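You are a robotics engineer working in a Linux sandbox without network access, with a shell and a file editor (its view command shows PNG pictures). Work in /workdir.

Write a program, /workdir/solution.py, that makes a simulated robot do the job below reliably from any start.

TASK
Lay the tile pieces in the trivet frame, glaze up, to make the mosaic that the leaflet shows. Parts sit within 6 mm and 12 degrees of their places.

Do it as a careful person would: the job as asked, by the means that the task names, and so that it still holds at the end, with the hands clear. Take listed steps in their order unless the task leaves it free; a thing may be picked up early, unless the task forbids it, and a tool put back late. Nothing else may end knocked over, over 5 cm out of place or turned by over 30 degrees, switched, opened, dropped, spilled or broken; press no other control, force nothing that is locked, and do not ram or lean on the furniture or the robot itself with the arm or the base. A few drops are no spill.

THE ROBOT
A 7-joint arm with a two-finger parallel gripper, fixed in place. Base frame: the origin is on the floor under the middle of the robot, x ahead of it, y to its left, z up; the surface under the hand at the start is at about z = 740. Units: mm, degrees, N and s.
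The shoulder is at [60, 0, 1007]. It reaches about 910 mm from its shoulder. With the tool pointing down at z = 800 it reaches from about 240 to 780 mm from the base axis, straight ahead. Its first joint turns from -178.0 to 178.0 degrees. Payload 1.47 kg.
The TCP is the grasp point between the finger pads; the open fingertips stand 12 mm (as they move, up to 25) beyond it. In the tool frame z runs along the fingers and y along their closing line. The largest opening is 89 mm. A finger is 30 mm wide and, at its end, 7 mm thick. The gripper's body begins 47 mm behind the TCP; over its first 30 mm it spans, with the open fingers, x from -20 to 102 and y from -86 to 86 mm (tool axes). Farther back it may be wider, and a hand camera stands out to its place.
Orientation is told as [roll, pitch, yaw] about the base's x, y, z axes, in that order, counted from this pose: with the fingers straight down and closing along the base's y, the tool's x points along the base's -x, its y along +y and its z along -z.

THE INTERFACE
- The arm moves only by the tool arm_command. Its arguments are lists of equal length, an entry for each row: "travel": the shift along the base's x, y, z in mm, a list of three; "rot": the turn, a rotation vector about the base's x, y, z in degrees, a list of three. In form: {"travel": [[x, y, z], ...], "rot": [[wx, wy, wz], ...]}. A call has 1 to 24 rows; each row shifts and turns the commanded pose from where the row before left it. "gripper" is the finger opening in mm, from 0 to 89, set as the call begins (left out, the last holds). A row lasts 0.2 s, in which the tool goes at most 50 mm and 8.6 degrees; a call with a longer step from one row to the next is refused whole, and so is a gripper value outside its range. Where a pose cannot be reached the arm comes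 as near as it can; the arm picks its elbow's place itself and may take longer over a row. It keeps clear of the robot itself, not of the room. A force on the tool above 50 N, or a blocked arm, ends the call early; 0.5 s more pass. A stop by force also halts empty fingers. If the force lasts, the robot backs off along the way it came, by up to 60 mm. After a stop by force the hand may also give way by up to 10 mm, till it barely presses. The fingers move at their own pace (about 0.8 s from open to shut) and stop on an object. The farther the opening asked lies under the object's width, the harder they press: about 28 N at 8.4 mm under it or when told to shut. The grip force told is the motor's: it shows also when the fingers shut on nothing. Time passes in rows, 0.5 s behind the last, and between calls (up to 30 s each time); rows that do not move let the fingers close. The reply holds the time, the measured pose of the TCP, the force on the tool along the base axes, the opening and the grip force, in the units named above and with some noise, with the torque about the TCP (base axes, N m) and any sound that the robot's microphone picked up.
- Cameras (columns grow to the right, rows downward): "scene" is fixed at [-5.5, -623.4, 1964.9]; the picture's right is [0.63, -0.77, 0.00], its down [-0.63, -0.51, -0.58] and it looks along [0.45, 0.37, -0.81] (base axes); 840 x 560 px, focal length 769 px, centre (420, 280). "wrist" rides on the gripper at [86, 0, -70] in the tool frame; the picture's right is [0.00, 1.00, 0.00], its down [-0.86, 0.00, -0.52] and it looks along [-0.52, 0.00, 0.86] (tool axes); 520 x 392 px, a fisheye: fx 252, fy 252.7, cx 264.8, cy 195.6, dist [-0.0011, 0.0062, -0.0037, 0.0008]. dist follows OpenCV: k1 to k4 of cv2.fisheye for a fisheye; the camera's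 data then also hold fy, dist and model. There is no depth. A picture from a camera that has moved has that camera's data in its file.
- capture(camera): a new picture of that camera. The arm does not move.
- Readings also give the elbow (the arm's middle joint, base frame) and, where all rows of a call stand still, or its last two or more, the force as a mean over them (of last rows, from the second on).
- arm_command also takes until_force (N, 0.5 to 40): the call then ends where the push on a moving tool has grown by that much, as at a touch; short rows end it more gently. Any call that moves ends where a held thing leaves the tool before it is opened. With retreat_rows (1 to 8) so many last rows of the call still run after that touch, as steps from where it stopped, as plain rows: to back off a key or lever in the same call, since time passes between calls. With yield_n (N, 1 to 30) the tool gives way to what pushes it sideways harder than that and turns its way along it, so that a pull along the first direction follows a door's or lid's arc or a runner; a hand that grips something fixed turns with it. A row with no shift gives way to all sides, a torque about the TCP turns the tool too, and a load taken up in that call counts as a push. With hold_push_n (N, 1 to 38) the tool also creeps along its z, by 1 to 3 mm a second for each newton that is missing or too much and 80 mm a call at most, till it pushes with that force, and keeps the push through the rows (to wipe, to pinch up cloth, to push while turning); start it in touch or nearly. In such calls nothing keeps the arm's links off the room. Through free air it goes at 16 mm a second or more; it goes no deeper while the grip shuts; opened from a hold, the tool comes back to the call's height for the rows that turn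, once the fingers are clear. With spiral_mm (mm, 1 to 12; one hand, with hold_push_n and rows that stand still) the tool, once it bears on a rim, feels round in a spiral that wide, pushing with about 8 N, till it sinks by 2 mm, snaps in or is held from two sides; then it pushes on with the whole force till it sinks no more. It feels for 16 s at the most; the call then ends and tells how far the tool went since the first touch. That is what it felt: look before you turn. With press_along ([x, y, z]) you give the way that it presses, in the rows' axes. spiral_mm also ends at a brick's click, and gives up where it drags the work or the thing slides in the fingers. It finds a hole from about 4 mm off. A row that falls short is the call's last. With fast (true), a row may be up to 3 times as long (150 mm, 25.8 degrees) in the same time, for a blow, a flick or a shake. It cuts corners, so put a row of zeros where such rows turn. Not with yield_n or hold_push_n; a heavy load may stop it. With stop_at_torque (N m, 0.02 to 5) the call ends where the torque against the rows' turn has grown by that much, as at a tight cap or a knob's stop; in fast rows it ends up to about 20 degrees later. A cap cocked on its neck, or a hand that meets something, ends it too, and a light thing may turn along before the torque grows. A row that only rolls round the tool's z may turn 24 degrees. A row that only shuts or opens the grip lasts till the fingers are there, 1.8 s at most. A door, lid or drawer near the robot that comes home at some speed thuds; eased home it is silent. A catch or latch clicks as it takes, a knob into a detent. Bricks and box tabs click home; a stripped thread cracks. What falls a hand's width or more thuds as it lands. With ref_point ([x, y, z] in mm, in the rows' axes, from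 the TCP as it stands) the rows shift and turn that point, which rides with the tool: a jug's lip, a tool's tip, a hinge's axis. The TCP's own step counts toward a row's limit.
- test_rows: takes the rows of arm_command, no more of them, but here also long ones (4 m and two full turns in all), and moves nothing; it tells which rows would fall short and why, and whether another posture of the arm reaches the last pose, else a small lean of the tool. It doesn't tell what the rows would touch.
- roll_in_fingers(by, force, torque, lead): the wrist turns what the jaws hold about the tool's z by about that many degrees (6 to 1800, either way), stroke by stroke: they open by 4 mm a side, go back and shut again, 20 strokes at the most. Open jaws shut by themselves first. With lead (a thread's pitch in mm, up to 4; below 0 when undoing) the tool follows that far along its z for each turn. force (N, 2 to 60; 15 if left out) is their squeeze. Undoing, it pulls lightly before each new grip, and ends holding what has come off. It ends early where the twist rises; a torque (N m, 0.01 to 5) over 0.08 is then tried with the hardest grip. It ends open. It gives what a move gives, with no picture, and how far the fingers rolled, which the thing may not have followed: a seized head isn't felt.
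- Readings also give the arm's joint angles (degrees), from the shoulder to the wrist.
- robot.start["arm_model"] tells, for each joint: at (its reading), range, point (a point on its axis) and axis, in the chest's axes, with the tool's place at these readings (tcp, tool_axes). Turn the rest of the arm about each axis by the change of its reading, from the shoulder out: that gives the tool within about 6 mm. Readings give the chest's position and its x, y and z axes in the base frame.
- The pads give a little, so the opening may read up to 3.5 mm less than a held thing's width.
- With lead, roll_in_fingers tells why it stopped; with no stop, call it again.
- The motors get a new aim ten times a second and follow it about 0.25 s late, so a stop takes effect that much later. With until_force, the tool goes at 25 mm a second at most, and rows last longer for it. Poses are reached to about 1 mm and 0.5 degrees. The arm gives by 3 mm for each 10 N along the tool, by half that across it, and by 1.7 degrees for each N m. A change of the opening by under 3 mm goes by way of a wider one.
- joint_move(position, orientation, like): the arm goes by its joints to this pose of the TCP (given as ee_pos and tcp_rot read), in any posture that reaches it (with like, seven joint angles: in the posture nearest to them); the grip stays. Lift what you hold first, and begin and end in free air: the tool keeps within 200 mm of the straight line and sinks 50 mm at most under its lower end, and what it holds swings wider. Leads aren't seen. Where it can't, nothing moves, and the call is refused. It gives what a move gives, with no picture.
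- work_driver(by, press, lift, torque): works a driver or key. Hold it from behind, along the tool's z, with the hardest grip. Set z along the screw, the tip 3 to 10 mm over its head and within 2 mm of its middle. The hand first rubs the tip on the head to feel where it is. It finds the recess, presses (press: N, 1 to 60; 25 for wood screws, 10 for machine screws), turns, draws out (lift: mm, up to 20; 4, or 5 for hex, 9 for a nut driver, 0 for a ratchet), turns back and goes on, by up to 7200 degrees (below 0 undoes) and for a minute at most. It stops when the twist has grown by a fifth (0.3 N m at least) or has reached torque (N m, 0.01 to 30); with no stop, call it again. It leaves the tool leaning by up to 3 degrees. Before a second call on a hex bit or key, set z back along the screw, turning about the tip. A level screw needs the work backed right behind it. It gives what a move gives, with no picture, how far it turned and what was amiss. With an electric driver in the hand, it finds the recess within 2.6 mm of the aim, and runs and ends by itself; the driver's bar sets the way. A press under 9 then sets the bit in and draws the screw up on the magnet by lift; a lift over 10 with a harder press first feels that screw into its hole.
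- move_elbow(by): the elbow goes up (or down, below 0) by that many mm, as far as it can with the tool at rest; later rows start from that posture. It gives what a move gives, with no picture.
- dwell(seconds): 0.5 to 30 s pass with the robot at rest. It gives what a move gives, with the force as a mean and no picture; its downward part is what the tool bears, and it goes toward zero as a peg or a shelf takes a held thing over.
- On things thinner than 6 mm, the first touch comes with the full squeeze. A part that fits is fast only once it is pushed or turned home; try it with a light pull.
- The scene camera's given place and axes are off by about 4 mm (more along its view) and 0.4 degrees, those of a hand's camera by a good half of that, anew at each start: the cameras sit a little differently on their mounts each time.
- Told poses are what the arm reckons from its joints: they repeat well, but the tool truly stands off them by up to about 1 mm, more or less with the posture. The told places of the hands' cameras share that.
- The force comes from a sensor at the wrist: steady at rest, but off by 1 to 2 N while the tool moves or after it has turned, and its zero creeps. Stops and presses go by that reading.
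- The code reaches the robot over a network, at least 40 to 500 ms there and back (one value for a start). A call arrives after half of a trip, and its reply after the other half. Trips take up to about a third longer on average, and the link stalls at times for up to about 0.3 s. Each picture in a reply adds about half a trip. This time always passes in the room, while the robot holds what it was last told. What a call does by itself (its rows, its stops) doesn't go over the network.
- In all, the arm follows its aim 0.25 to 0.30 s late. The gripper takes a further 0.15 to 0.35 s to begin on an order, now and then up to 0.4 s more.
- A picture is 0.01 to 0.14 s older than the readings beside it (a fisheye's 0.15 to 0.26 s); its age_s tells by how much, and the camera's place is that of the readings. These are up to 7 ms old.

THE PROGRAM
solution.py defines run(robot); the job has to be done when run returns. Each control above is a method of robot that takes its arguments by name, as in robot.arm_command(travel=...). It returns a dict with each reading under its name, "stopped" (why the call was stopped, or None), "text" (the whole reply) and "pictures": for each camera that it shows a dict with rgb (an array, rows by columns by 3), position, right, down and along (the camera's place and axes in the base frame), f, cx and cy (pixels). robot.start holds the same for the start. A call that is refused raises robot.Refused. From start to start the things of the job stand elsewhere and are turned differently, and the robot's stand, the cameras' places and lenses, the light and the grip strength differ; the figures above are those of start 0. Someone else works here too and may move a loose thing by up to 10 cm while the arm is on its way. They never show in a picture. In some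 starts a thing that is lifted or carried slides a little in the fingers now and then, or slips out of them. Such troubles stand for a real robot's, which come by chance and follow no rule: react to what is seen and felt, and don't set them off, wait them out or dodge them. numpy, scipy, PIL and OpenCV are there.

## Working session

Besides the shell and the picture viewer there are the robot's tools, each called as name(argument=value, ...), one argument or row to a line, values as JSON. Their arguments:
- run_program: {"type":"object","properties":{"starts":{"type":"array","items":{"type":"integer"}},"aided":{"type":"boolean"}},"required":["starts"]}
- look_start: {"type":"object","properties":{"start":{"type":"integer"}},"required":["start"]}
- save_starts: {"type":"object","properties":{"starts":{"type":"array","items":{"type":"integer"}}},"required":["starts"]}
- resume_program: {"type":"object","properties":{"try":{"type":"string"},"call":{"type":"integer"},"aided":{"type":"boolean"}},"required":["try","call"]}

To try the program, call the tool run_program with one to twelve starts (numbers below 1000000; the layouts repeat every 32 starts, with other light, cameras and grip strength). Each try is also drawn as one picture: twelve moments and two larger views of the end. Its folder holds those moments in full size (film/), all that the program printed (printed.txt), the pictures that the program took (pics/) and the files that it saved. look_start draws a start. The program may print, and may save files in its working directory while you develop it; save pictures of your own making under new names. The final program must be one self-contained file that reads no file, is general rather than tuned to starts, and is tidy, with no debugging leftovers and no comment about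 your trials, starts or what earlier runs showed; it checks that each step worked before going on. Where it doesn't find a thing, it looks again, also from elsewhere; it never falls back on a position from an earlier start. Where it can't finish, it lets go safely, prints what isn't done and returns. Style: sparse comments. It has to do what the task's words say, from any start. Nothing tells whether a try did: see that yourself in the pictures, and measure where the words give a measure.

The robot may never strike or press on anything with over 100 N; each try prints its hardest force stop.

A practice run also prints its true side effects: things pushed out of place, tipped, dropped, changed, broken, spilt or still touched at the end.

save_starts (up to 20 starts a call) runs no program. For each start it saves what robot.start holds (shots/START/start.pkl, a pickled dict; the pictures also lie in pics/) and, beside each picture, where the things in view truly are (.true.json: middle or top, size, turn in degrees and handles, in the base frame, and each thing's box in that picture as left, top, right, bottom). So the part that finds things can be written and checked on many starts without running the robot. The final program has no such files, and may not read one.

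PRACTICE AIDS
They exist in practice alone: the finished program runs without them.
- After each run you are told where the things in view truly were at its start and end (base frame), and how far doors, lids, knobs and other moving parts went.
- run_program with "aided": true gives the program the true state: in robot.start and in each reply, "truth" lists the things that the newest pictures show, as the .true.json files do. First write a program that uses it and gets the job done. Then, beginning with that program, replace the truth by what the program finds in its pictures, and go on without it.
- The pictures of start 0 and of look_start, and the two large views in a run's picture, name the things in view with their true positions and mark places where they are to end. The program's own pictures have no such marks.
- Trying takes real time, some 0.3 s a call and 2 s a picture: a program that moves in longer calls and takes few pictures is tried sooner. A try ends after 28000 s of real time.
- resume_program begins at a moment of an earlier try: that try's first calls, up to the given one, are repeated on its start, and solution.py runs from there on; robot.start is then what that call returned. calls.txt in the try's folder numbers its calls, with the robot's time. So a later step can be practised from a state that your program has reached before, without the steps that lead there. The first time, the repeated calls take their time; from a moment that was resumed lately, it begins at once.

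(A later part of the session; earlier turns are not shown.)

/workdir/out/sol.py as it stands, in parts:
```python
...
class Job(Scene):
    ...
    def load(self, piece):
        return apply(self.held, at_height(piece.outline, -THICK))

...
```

View /tmp/od0.png

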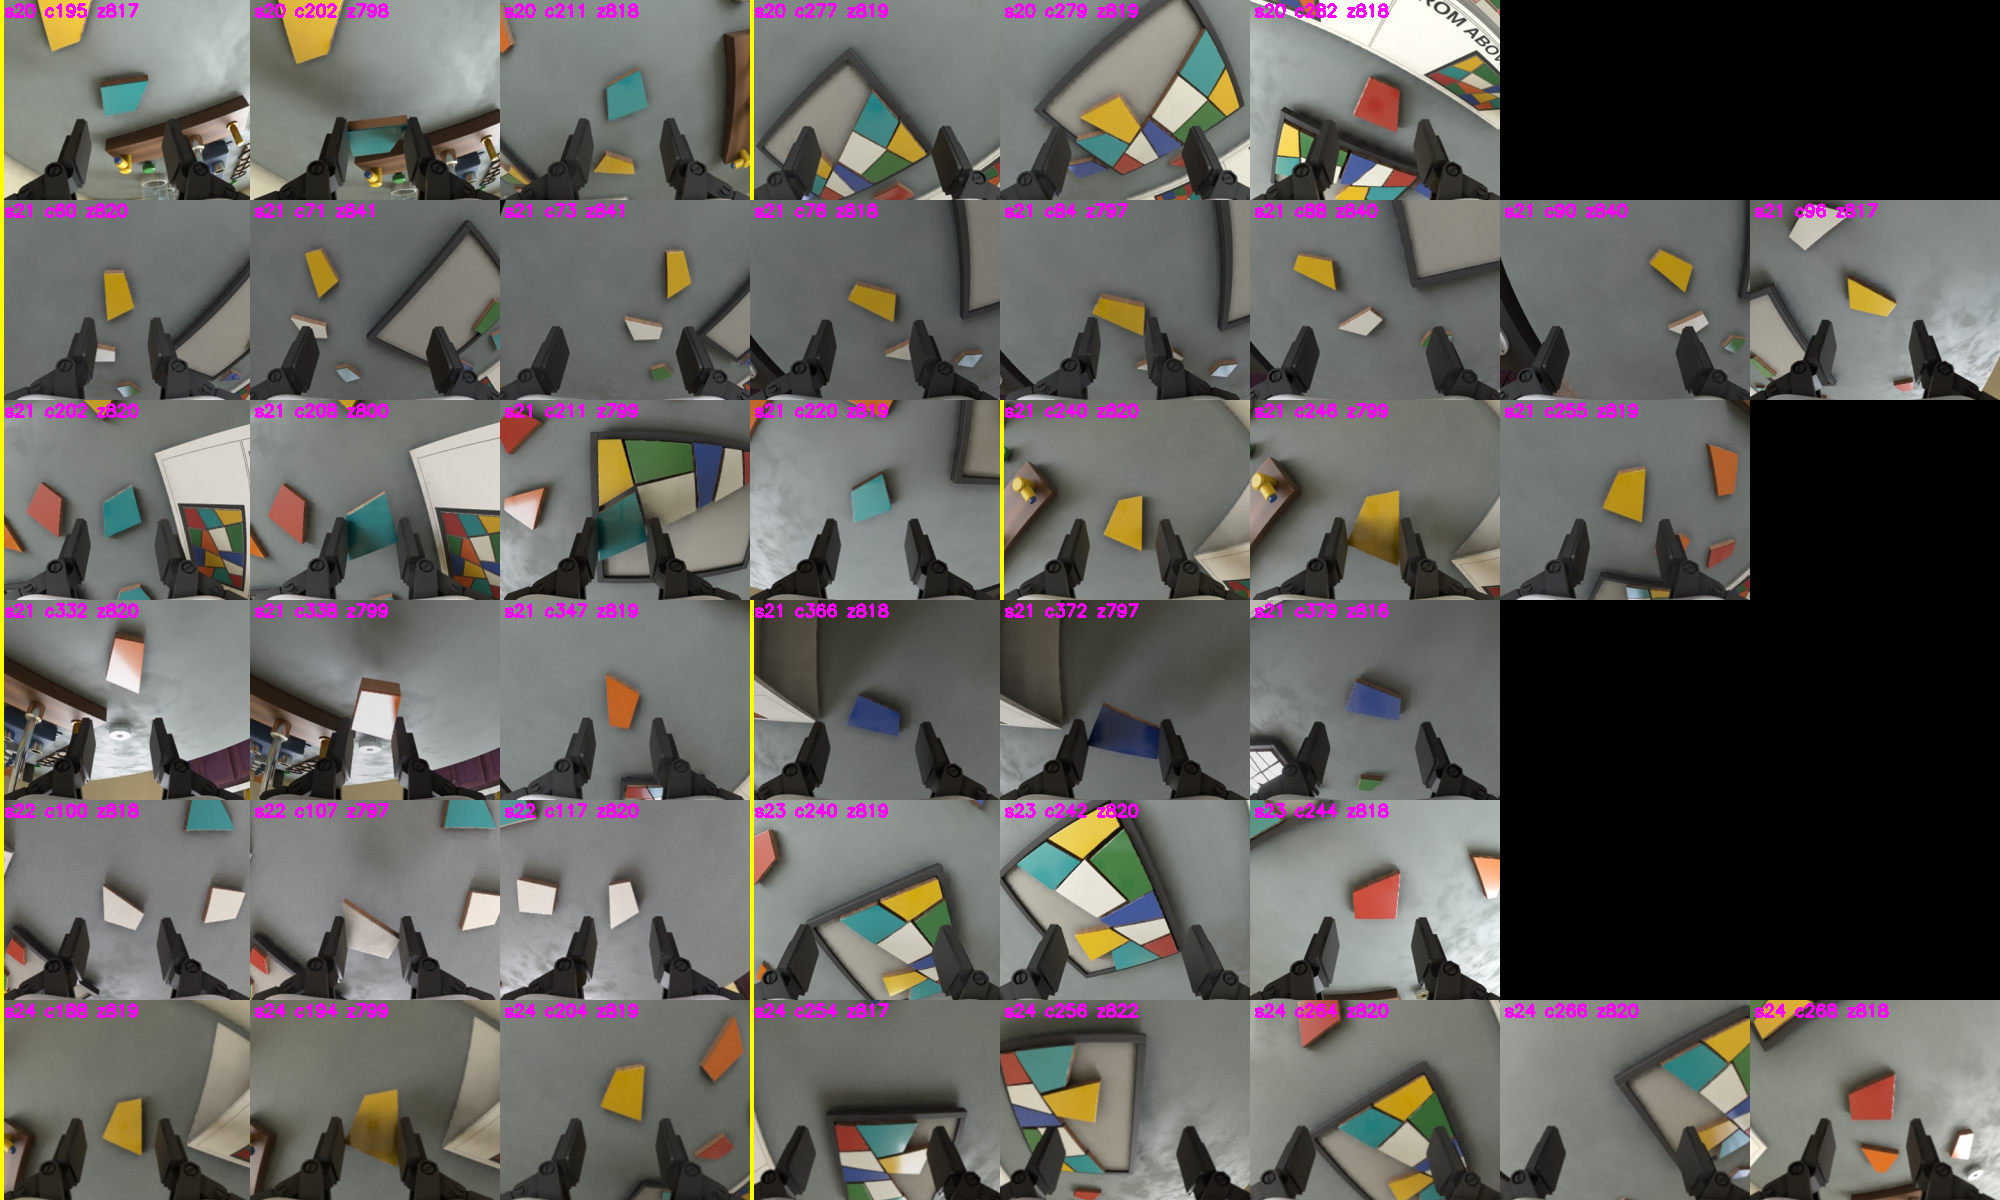

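View /tmp/od1.png

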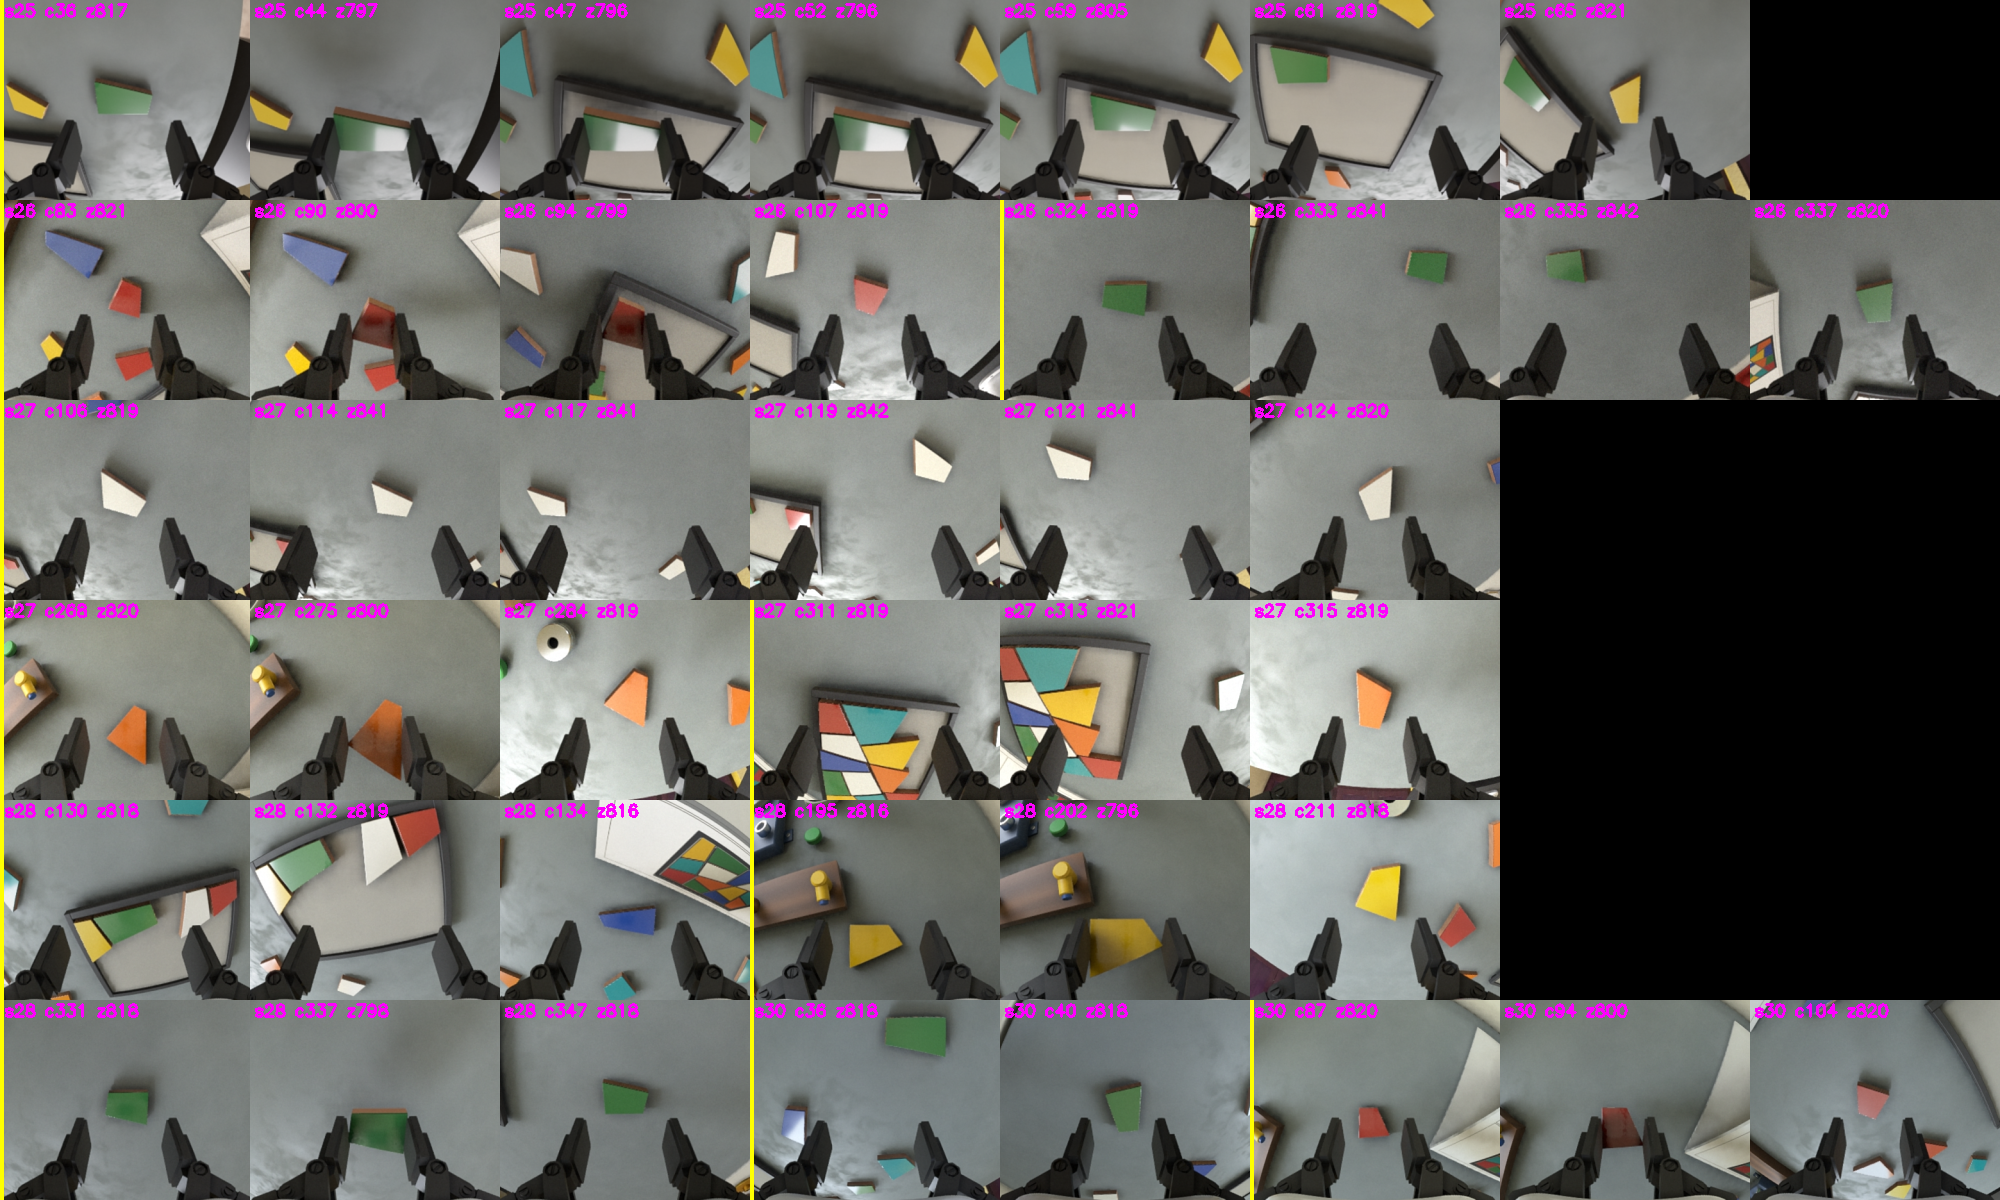

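View /tmp/od2.png

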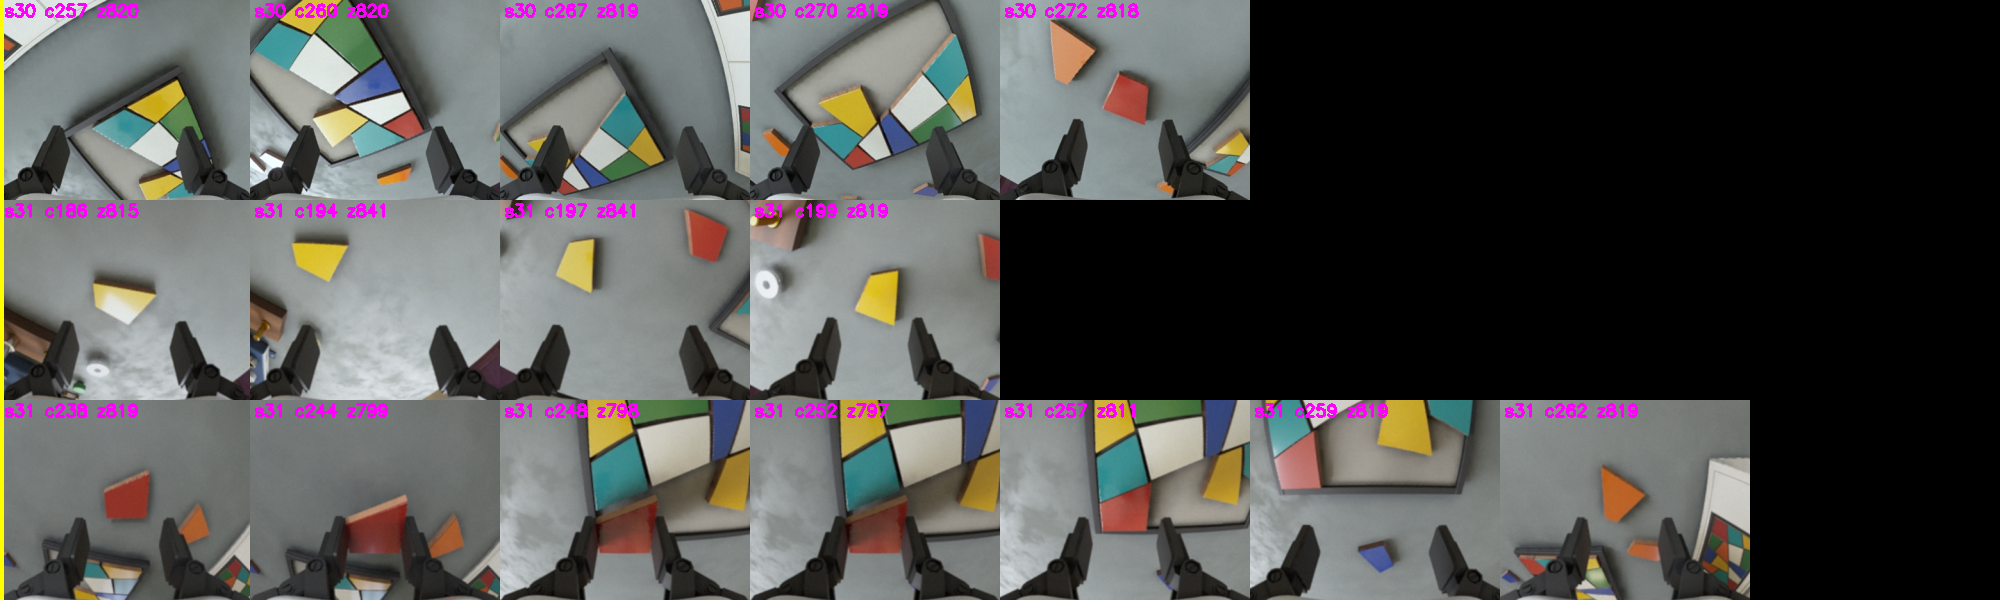

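```bash
cd /workdir && sed -n 699,795p solution.py; sed -n 1226,1298p solution.py; ls shots | wc -l; ls shots/25 2>/dev/null; ls runs/024_start25/film; ls *.md notes* 2>/dev/null
```

```text
class Frame:
    """The trivet frame; its own origin is on the table under its middle."""

    def __init__(self):
        self.outer = rectangle(-FRAME_OUT[0], FRAME_OUT[0], -FRAME_OUT[1], FRAME_OUT[1])
        self.inner = rectangle(-FRAME_IN[0], FRAME_IN[0], -FRAME_IN[1], FRAME_IN[1])
        # The bars are rounded, so their edges show a little off the corners.
        outward = np.sign(self.inner)
        self.lip = Edges(self.inner + 0.35 * outward, RIM, 10.0, 6.0, inward=True)
        self.foot = Edges(self.inner - 0.25 * outward, FLOOR, 10.0, 6.0, inward=True)
        self.brim = Edges(self.outer - 0.55 * outward, RIM, 10.0, 4.0)
        self.pose = None

    def solid(self, grow=0.0):
        return Prism(self.pose, self.outer, 0.0, RIM, grow)

    def walls(self):
        (a, b), (c, d) = FRAME_OUT, FRAME_IN
        bars = ((-a, a, d, b), (-a, a, -b, -d), (c, a, -b, b), (-a, -c, -b, b))
        return [Prism(self.pose, rectangle(*bar), 0.0, RIM) for bar in bars]

    def marks(self, view, T, reach, solids=()):
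        eye = view.camera[:3, 3]
        marks = []
        for edges in [self.lip, self.foot] + [self.brim] * (reach <= 4):
            use = edges.facing(view, T) == (edges is self.foot)
            use &= np.linalg.norm(apply(T, edges.mid) - eye, axis=1) < 2.3 * (eye[2] - T[2, 3])
            use &= edges.in_sight(view, T, solids, -1.0) & edges.in_sight(view, T, solids, 3.5)
            marks.append(Marks(view, T, edges, use, reach, "brighter"))
        return marks


def top_view(views, z, solids=()):
    """What each picture shows on a level grid, relative to the table's colour; NaN if unseen."""
    points = at_height(CELLS, z)
    layers = []
    for view in views:
        colours = view.sample(view.project(points)) / view.white
        offset = points - view.camera[:3, 3]
        seen = np.linalg.norm(offset[..., :2], axis=-1) < -1.7 * offset[..., 2]
        seen[seen] = view.sees(points[seen], solids)
        colours[~seen] = np.nan
        layers.append(colours)
    return np.array(layers)


def middle_layer(layers):
    """The median over the pictures that show a cell, the lower one of two."""
    count = np.isfinite(layers).sum(0, keepdims=True)
    return np.take_along_axis(np.sort(layers, axis=0), np.maximum(count - 1, 0) // 2, 0)[0]


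def frame_guesses(views, table):
    """Distinct poses at which a dark rim lies between lighter sides, best first."""
    value = middle_layer(top_view(views, table + RIM).max(-1))
    dark = np.nan_to_num(np.clip((0.85 - value) / 0.3, 0, 1), nan=0.2).astype(np.float32)
    cells = np.arange(-46, 47) * GRID
    offsets = np.stack(np.meshgrid(cells, cells, indexing="ij"), -1)
    found = []
    for yaw in np.arange(-180.0, 0.0, 3.0):
        local = np.abs(offsets @ direction(np.array([yaw, yaw + 90])).T)
        gap = (local - (np.array(FRAME_OUT) + FRAME_IN) / 2).max(-1)
        rim, beside = np.abs(gap) < 4, (np.abs(gap) > 12) & (np.abs(gap) < 22)
        response = cv2.filter2D(dark, -1, (rim / rim.sum() - beside / beside.sum()).astype("f4"))
        i, j = np.unravel_index(response.argmax(), response.shape)
        found.append((response[i, j], flat_pose(*CELLS[i, j], table, yaw)))
    guesses = []
    for score, T in sorted(found, key=lambda f: -f[0]):
        if score > 0.25 and all(apart(T, other)[0] > 30.0 for other in guesses):
            guesses.append(T)
    return guesses[:4]


def find_leaflet(views, frame, table):
    """The pose of the middle of the leaflet's foot, x pointing to its back; None if unseen."""
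    paper = np.nan_to_num(middle_layer(top_view(views, table).min(-1))) > 1.25
    paper &= frame.solid().gap(at_height(CELLS, table)) > 3
    foot = paper & np.roll(paper, -1, 0) & ~np.roll(paper, 1, 0) & ~np.roll(paper, 3, 0)
    points = CELLS[foot & (CELLS[..., 0] > frame.pose[0, 3] - 60)] - [GRID / 2, 0]
    if len(points) < 10:
        return None
    lines = []
    for yaw in np.arange(-50.0, 50.0, 1.0):
        depth, side = (points @ direction(np.array([yaw, yaw + 90])).T).T
        votes = np.abs(depth[:, None] - depth) < 1.4 * GRID
        line = votes[votes.sum(1).argmax()]
        spans = line & (np.abs(side - side[line, None] - LEAFLET_WIDTH / 2)
                        < LEAFLET_WIDTH / 2 + GRID)
        lines.append(points[spans[spans.sum(1).argmax()]])
    x, y = max(lines, key=len).T
    if len(x) < 0.55 * LEAFLET_WIDTH / GRID:
        return None
    slant, offset = np.polyfit(y, x, 1)
    middle = (y.min() + y.max()) / 2
    return flat_pose(offset + slant * middle, middle, table, -np.degrees(np.arctan(slant)))


        return marks

    def move_frame(self, pose):
        self.frame.pose = pose
        for piece in self.laid():
            piece.pose = pose @ piece.seat

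    def find_frame(self, views):
        def fit_in(some, guess, mm, degrees):
            def marks_at(T, reach):
                return [m for view in some for m in self.frame_marks(view, T, reach)]

            return Fit(marks_at, vote(marks_at, guess, mm, degrees, 1.0), FLAT, (4, 3, 2))

        def support(pose):
            fits = [fit_in([view], pose, 4.0, 1.5) for view in views]
            return sum(fit.hits for fit in fits if fit.score > 0.6 and fit.hits > 20)

        guesses = frame_guesses(views, self.table)
        guesses += [T @ flat_pose(0, 0, 0, 180) for T in guesses if self.laid()]
        poses = [fit_in(views, T, 8.0, 5.0).pose for T in guesses]
        supports = [support(pose) for pose in poses]
        if max(supports, default=0) > 40:
            self.move_frame(poses[np.argmax(supports)])
        return max(supports, default=0) > 40

    def track_frame(self, view, hidden=(), but=None):
        def marks_at(T, reach):
            return self.frame_marks(view, T, reach, hidden, but)

        guess = levelled(self.frame.pose, self.table)
        fit = Fit(marks_at, vote(marks_at, guess, 2.5, 0.8, 2.0), (3, 3, 0.5, 0, 0, 1), (3, 2))
        if fit.score > 0.55:
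            self.move_frame(fit.pose)
        return fit.score > 0.55

    def align(self, views, hidden=(), but=None):
        """Tracks the frame through the pictures and makes them agree on it."""
        found = [(view, self.frame.pose) for view in views if self.track_frame(view, hidden, but)]
        for view, pose in found:
            view.told = self.frame.pose @ inv(pose) @ view.told
        return bool(found)

    def refind_frame(self):
        if not (self.find_frame(self.two_views(self.frame.pose[:3, 3], 270.0))
                or self.find_frame(self.survey(SURVEY))):
            raise Trouble("the frame is not in sight")
        self.room.forget([self.frame.solid(5.0)])

    def get_bearings(self):
        self.arm.mount[:] = np.eye(4)
        views = self.survey(SURVEY)
        if not self.find_frame(views):
            views += self.survey(SECOND_SURVEY)
            if not self.find_frame(views):
                raise Trouble("the frame is not in sight")
        self.spot(views)
        self.room.chart(views, self.frame, [self.frame.solid(5.0)] + self.solids(grow=4.0))
        self.feel_table()
        middle = self.frame.pose[:3, 3] + [0.0, 0.0, RIM]
        close = [self.view_of(middle, distance, rolls) for distance, rolls in (
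            (160.0, (-110, -85, -60, -30)), (200.0, (0, 20, -20)), (160.0, (110, 85, 60, 30)))]
        self.frame.pose = levelled(self.frame.pose, self.table)
        score = min(calibrate(views + close, self.frame, self.arm.mount)[len(views):])
        if score < 0.5:
            raise Trouble("the frame could not be measured")
        self.unsure = set(self.pieces)
        self.spot(views + close)
        for piece in self.pieces:
            if piece in self.unsure:
                with suppress(Trouble):
                    self.search(piece)

20
00_0s.png
01_30s.png
02_55s.png
03_77s.png
04_102s.png
05_130s.png
06_154s.png
07_196s.png
08_245s.png
09_305s.png
10_378s.png
11_445s.png
```

View /workdir/runs/024_start25/film.png

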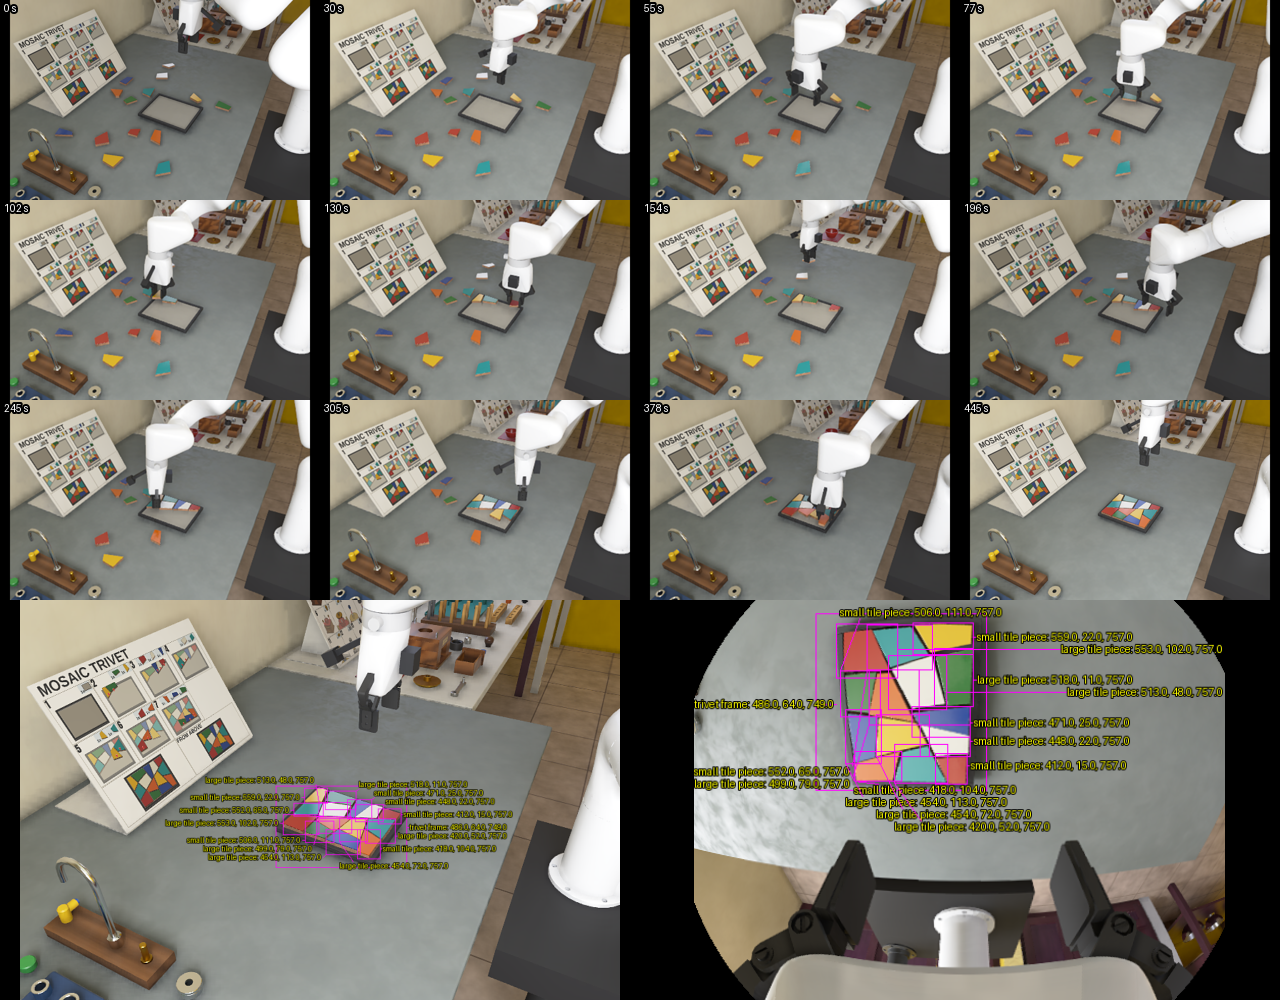

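```bash
cd /workdir && python3 - <<'EOF'
import json,glob
for d in sorted(glob.glob('shots/*'),key=lambda p:int(p.split('/')[-1])):
    f=glob.glob(d+'/**/*scene.true.json',recursive=True)
    if not f: print(d,'none'); continue
    t=json.load(open(f[0]))
    things=t if isinstance(t,list) else t.get('things',t)
    out=[]
    for x in things:
        n=x.get('name','')
        if 'frame' in n or 'leaflet' in n:
            out.append((n,{k:v for k,v in x.items() if k not in('name','box')}))
    print(d,out)
EOF
```

```text
shots/0 [('trivet frame', {'centre': [675.0, -90.0, 749.0], 'size': [196.0, 156.0, 17.0], 'yaw': -90.0, 'tilt': 0, 'foot_top_z': [740.0, 757.0]})]
shots/1 [('trivet frame', {'centre': [550.0, 61.0, 749.0], 'size': [196.0, 156.0, 17.0], 'yaw': -71.0, 'tilt': 0, 'foot_top_z': [740.0, 757.0]})]
shots/2 [('trivet frame', {'centre': [625.0, -40.0, 749.0], 'size': [196.0, 156.0, 17.0], 'yaw': -90.0, 'tilt': 0, 'foot_top_z': [740.0, 757.0]})]
shots/3 [('trivet frame', {'centre': [587.0, -73.0, 749.0], 'size': [196.0, 156.0, 17.0], 'yaw': -178.0, 'tilt': 0, 'foot_top_z': [740.0, 757.0]})]
shots/4 [('trivet frame', {'centre': [611.0, -53.0, 749.0], 'size': [196.0, 156.0, 17.0], 'yaw': -88.0, 'tilt': 0, 'foot_top_z': [740.0, 757.0]})]
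shots/5 [('trivet frame', {'centre': [608.0, -231.0, 749.0], 'size': [196.0, 156.0, 17.0], 'yaw': -84.0, 'tilt': 0, 'foot_top_z': [740.0, 757.0]})]
shots/6 [('trivet frame', {'centre': [756.0, -20.0, 749.0], 'size': [196.0, 156.0, 17.0], 'yaw': 173.0, 'tilt': 0, 'foot_top_z': [740.0, 757.0]})]
shots/7 [('trivet frame', {'centre': [482.0, -12.0, 749.0], 'size': [196.0, 156.0, 17.0], 'yaw': 11.0, 'tilt': 0, 'foot_top_z': [740.0, 757.0]})]
shots/8 [('trivet frame', {'centre': [625.0, 60.0, 749.0], 'size': [196.0, 156.0, 17.0], 'yaw': -90.0, 'tilt': 0, 'foot_top_z': [740.0, 757.0]})]
shots/9 [('trivet frame', {'centre': [643.0, 51.0, 749.0], 'size': [196.0, 156.0, 17.0], 'yaw': -89.0, 'tilt': 0, 'foot_top_z': [740.0, 757.0]})]
shots/10 [('trivet frame', {'centre': [681.0, 33.0, 749.0], 'size': [196.0, 156.0, 17.0], 'yaw': -102.0, 'tilt': 0, 'foot_top_z': [740.0, 757.0]})]
shots/11 [('trivet frame', {'centre': [649.0, -33.0, 749.0], 'size': [196.0, 156.0, 17.0], 'yaw': 3.0, 'tilt': 0, 'foot_top_z': [740.0, 757.0]})]
shots/12 [('trivet frame', {'centre': [629.0, 151.0, 749.0], 'size': [196.0, 156.0, 17.0], 'yaw': -92.0, 'tilt': 0, 'foot_top_z': [740.0, 757.0]})]
shots/13 [('trivet frame', {'centre': [628.0, 64.0, 749.0], 'size': [196.0, 156.0, 17.0], 'yaw': -92.0, 'tilt': 0, 'foot_top_z': [740.0, 757.0]})]
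shots/14 [('trivet frame', {'centre': [544.0, -38.0, 749.0], 'size': [196.0, 156.0, 17.0], 'yaw': -94.0, 'tilt': 0, 'foot_top_z': [740.0, 757.0]})]
shots/15 [('trivet frame', {'centre': [597.0, 28.0, 749.0], 'size': [196.0, 156.0, 17.0], 'yaw': -91.0, 'tilt': 0, 'foot_top_z': [740.0, 757.0]})]
shots/16 [('trivet frame', {'centre': [614.0, 30.0, 749.0], 'size': [196.0, 156.0, 17.0], 'yaw': -92.0, 'tilt': 0, 'foot_top_z': [740.0, 757.0]})]
shots/17 [('trivet frame', {'centre': [675.0, 110.0, 749.0], 'size': [196.0, 156.0, 17.0], 'yaw': -90.0, 'tilt': 0, 'foot_top_z': [740.0, 757.0]})]
shots/18 [('trivet frame', {'centre': [605.0, 75.0, 749.0], 'size': [196.0, 156.0, 17.0], 'yaw': -86.0, 'tilt': 0, 'foot_top_z': [740.0, 757.0]})]
shots/19 [('trivet frame', {'centre': [721.0, -34.0, 749.0], 'size': [196.0, 156.0, 17.0], 'yaw': -163.0, 'tilt': 0, 'foot_top_z': [740.0, 757.0]})]
```

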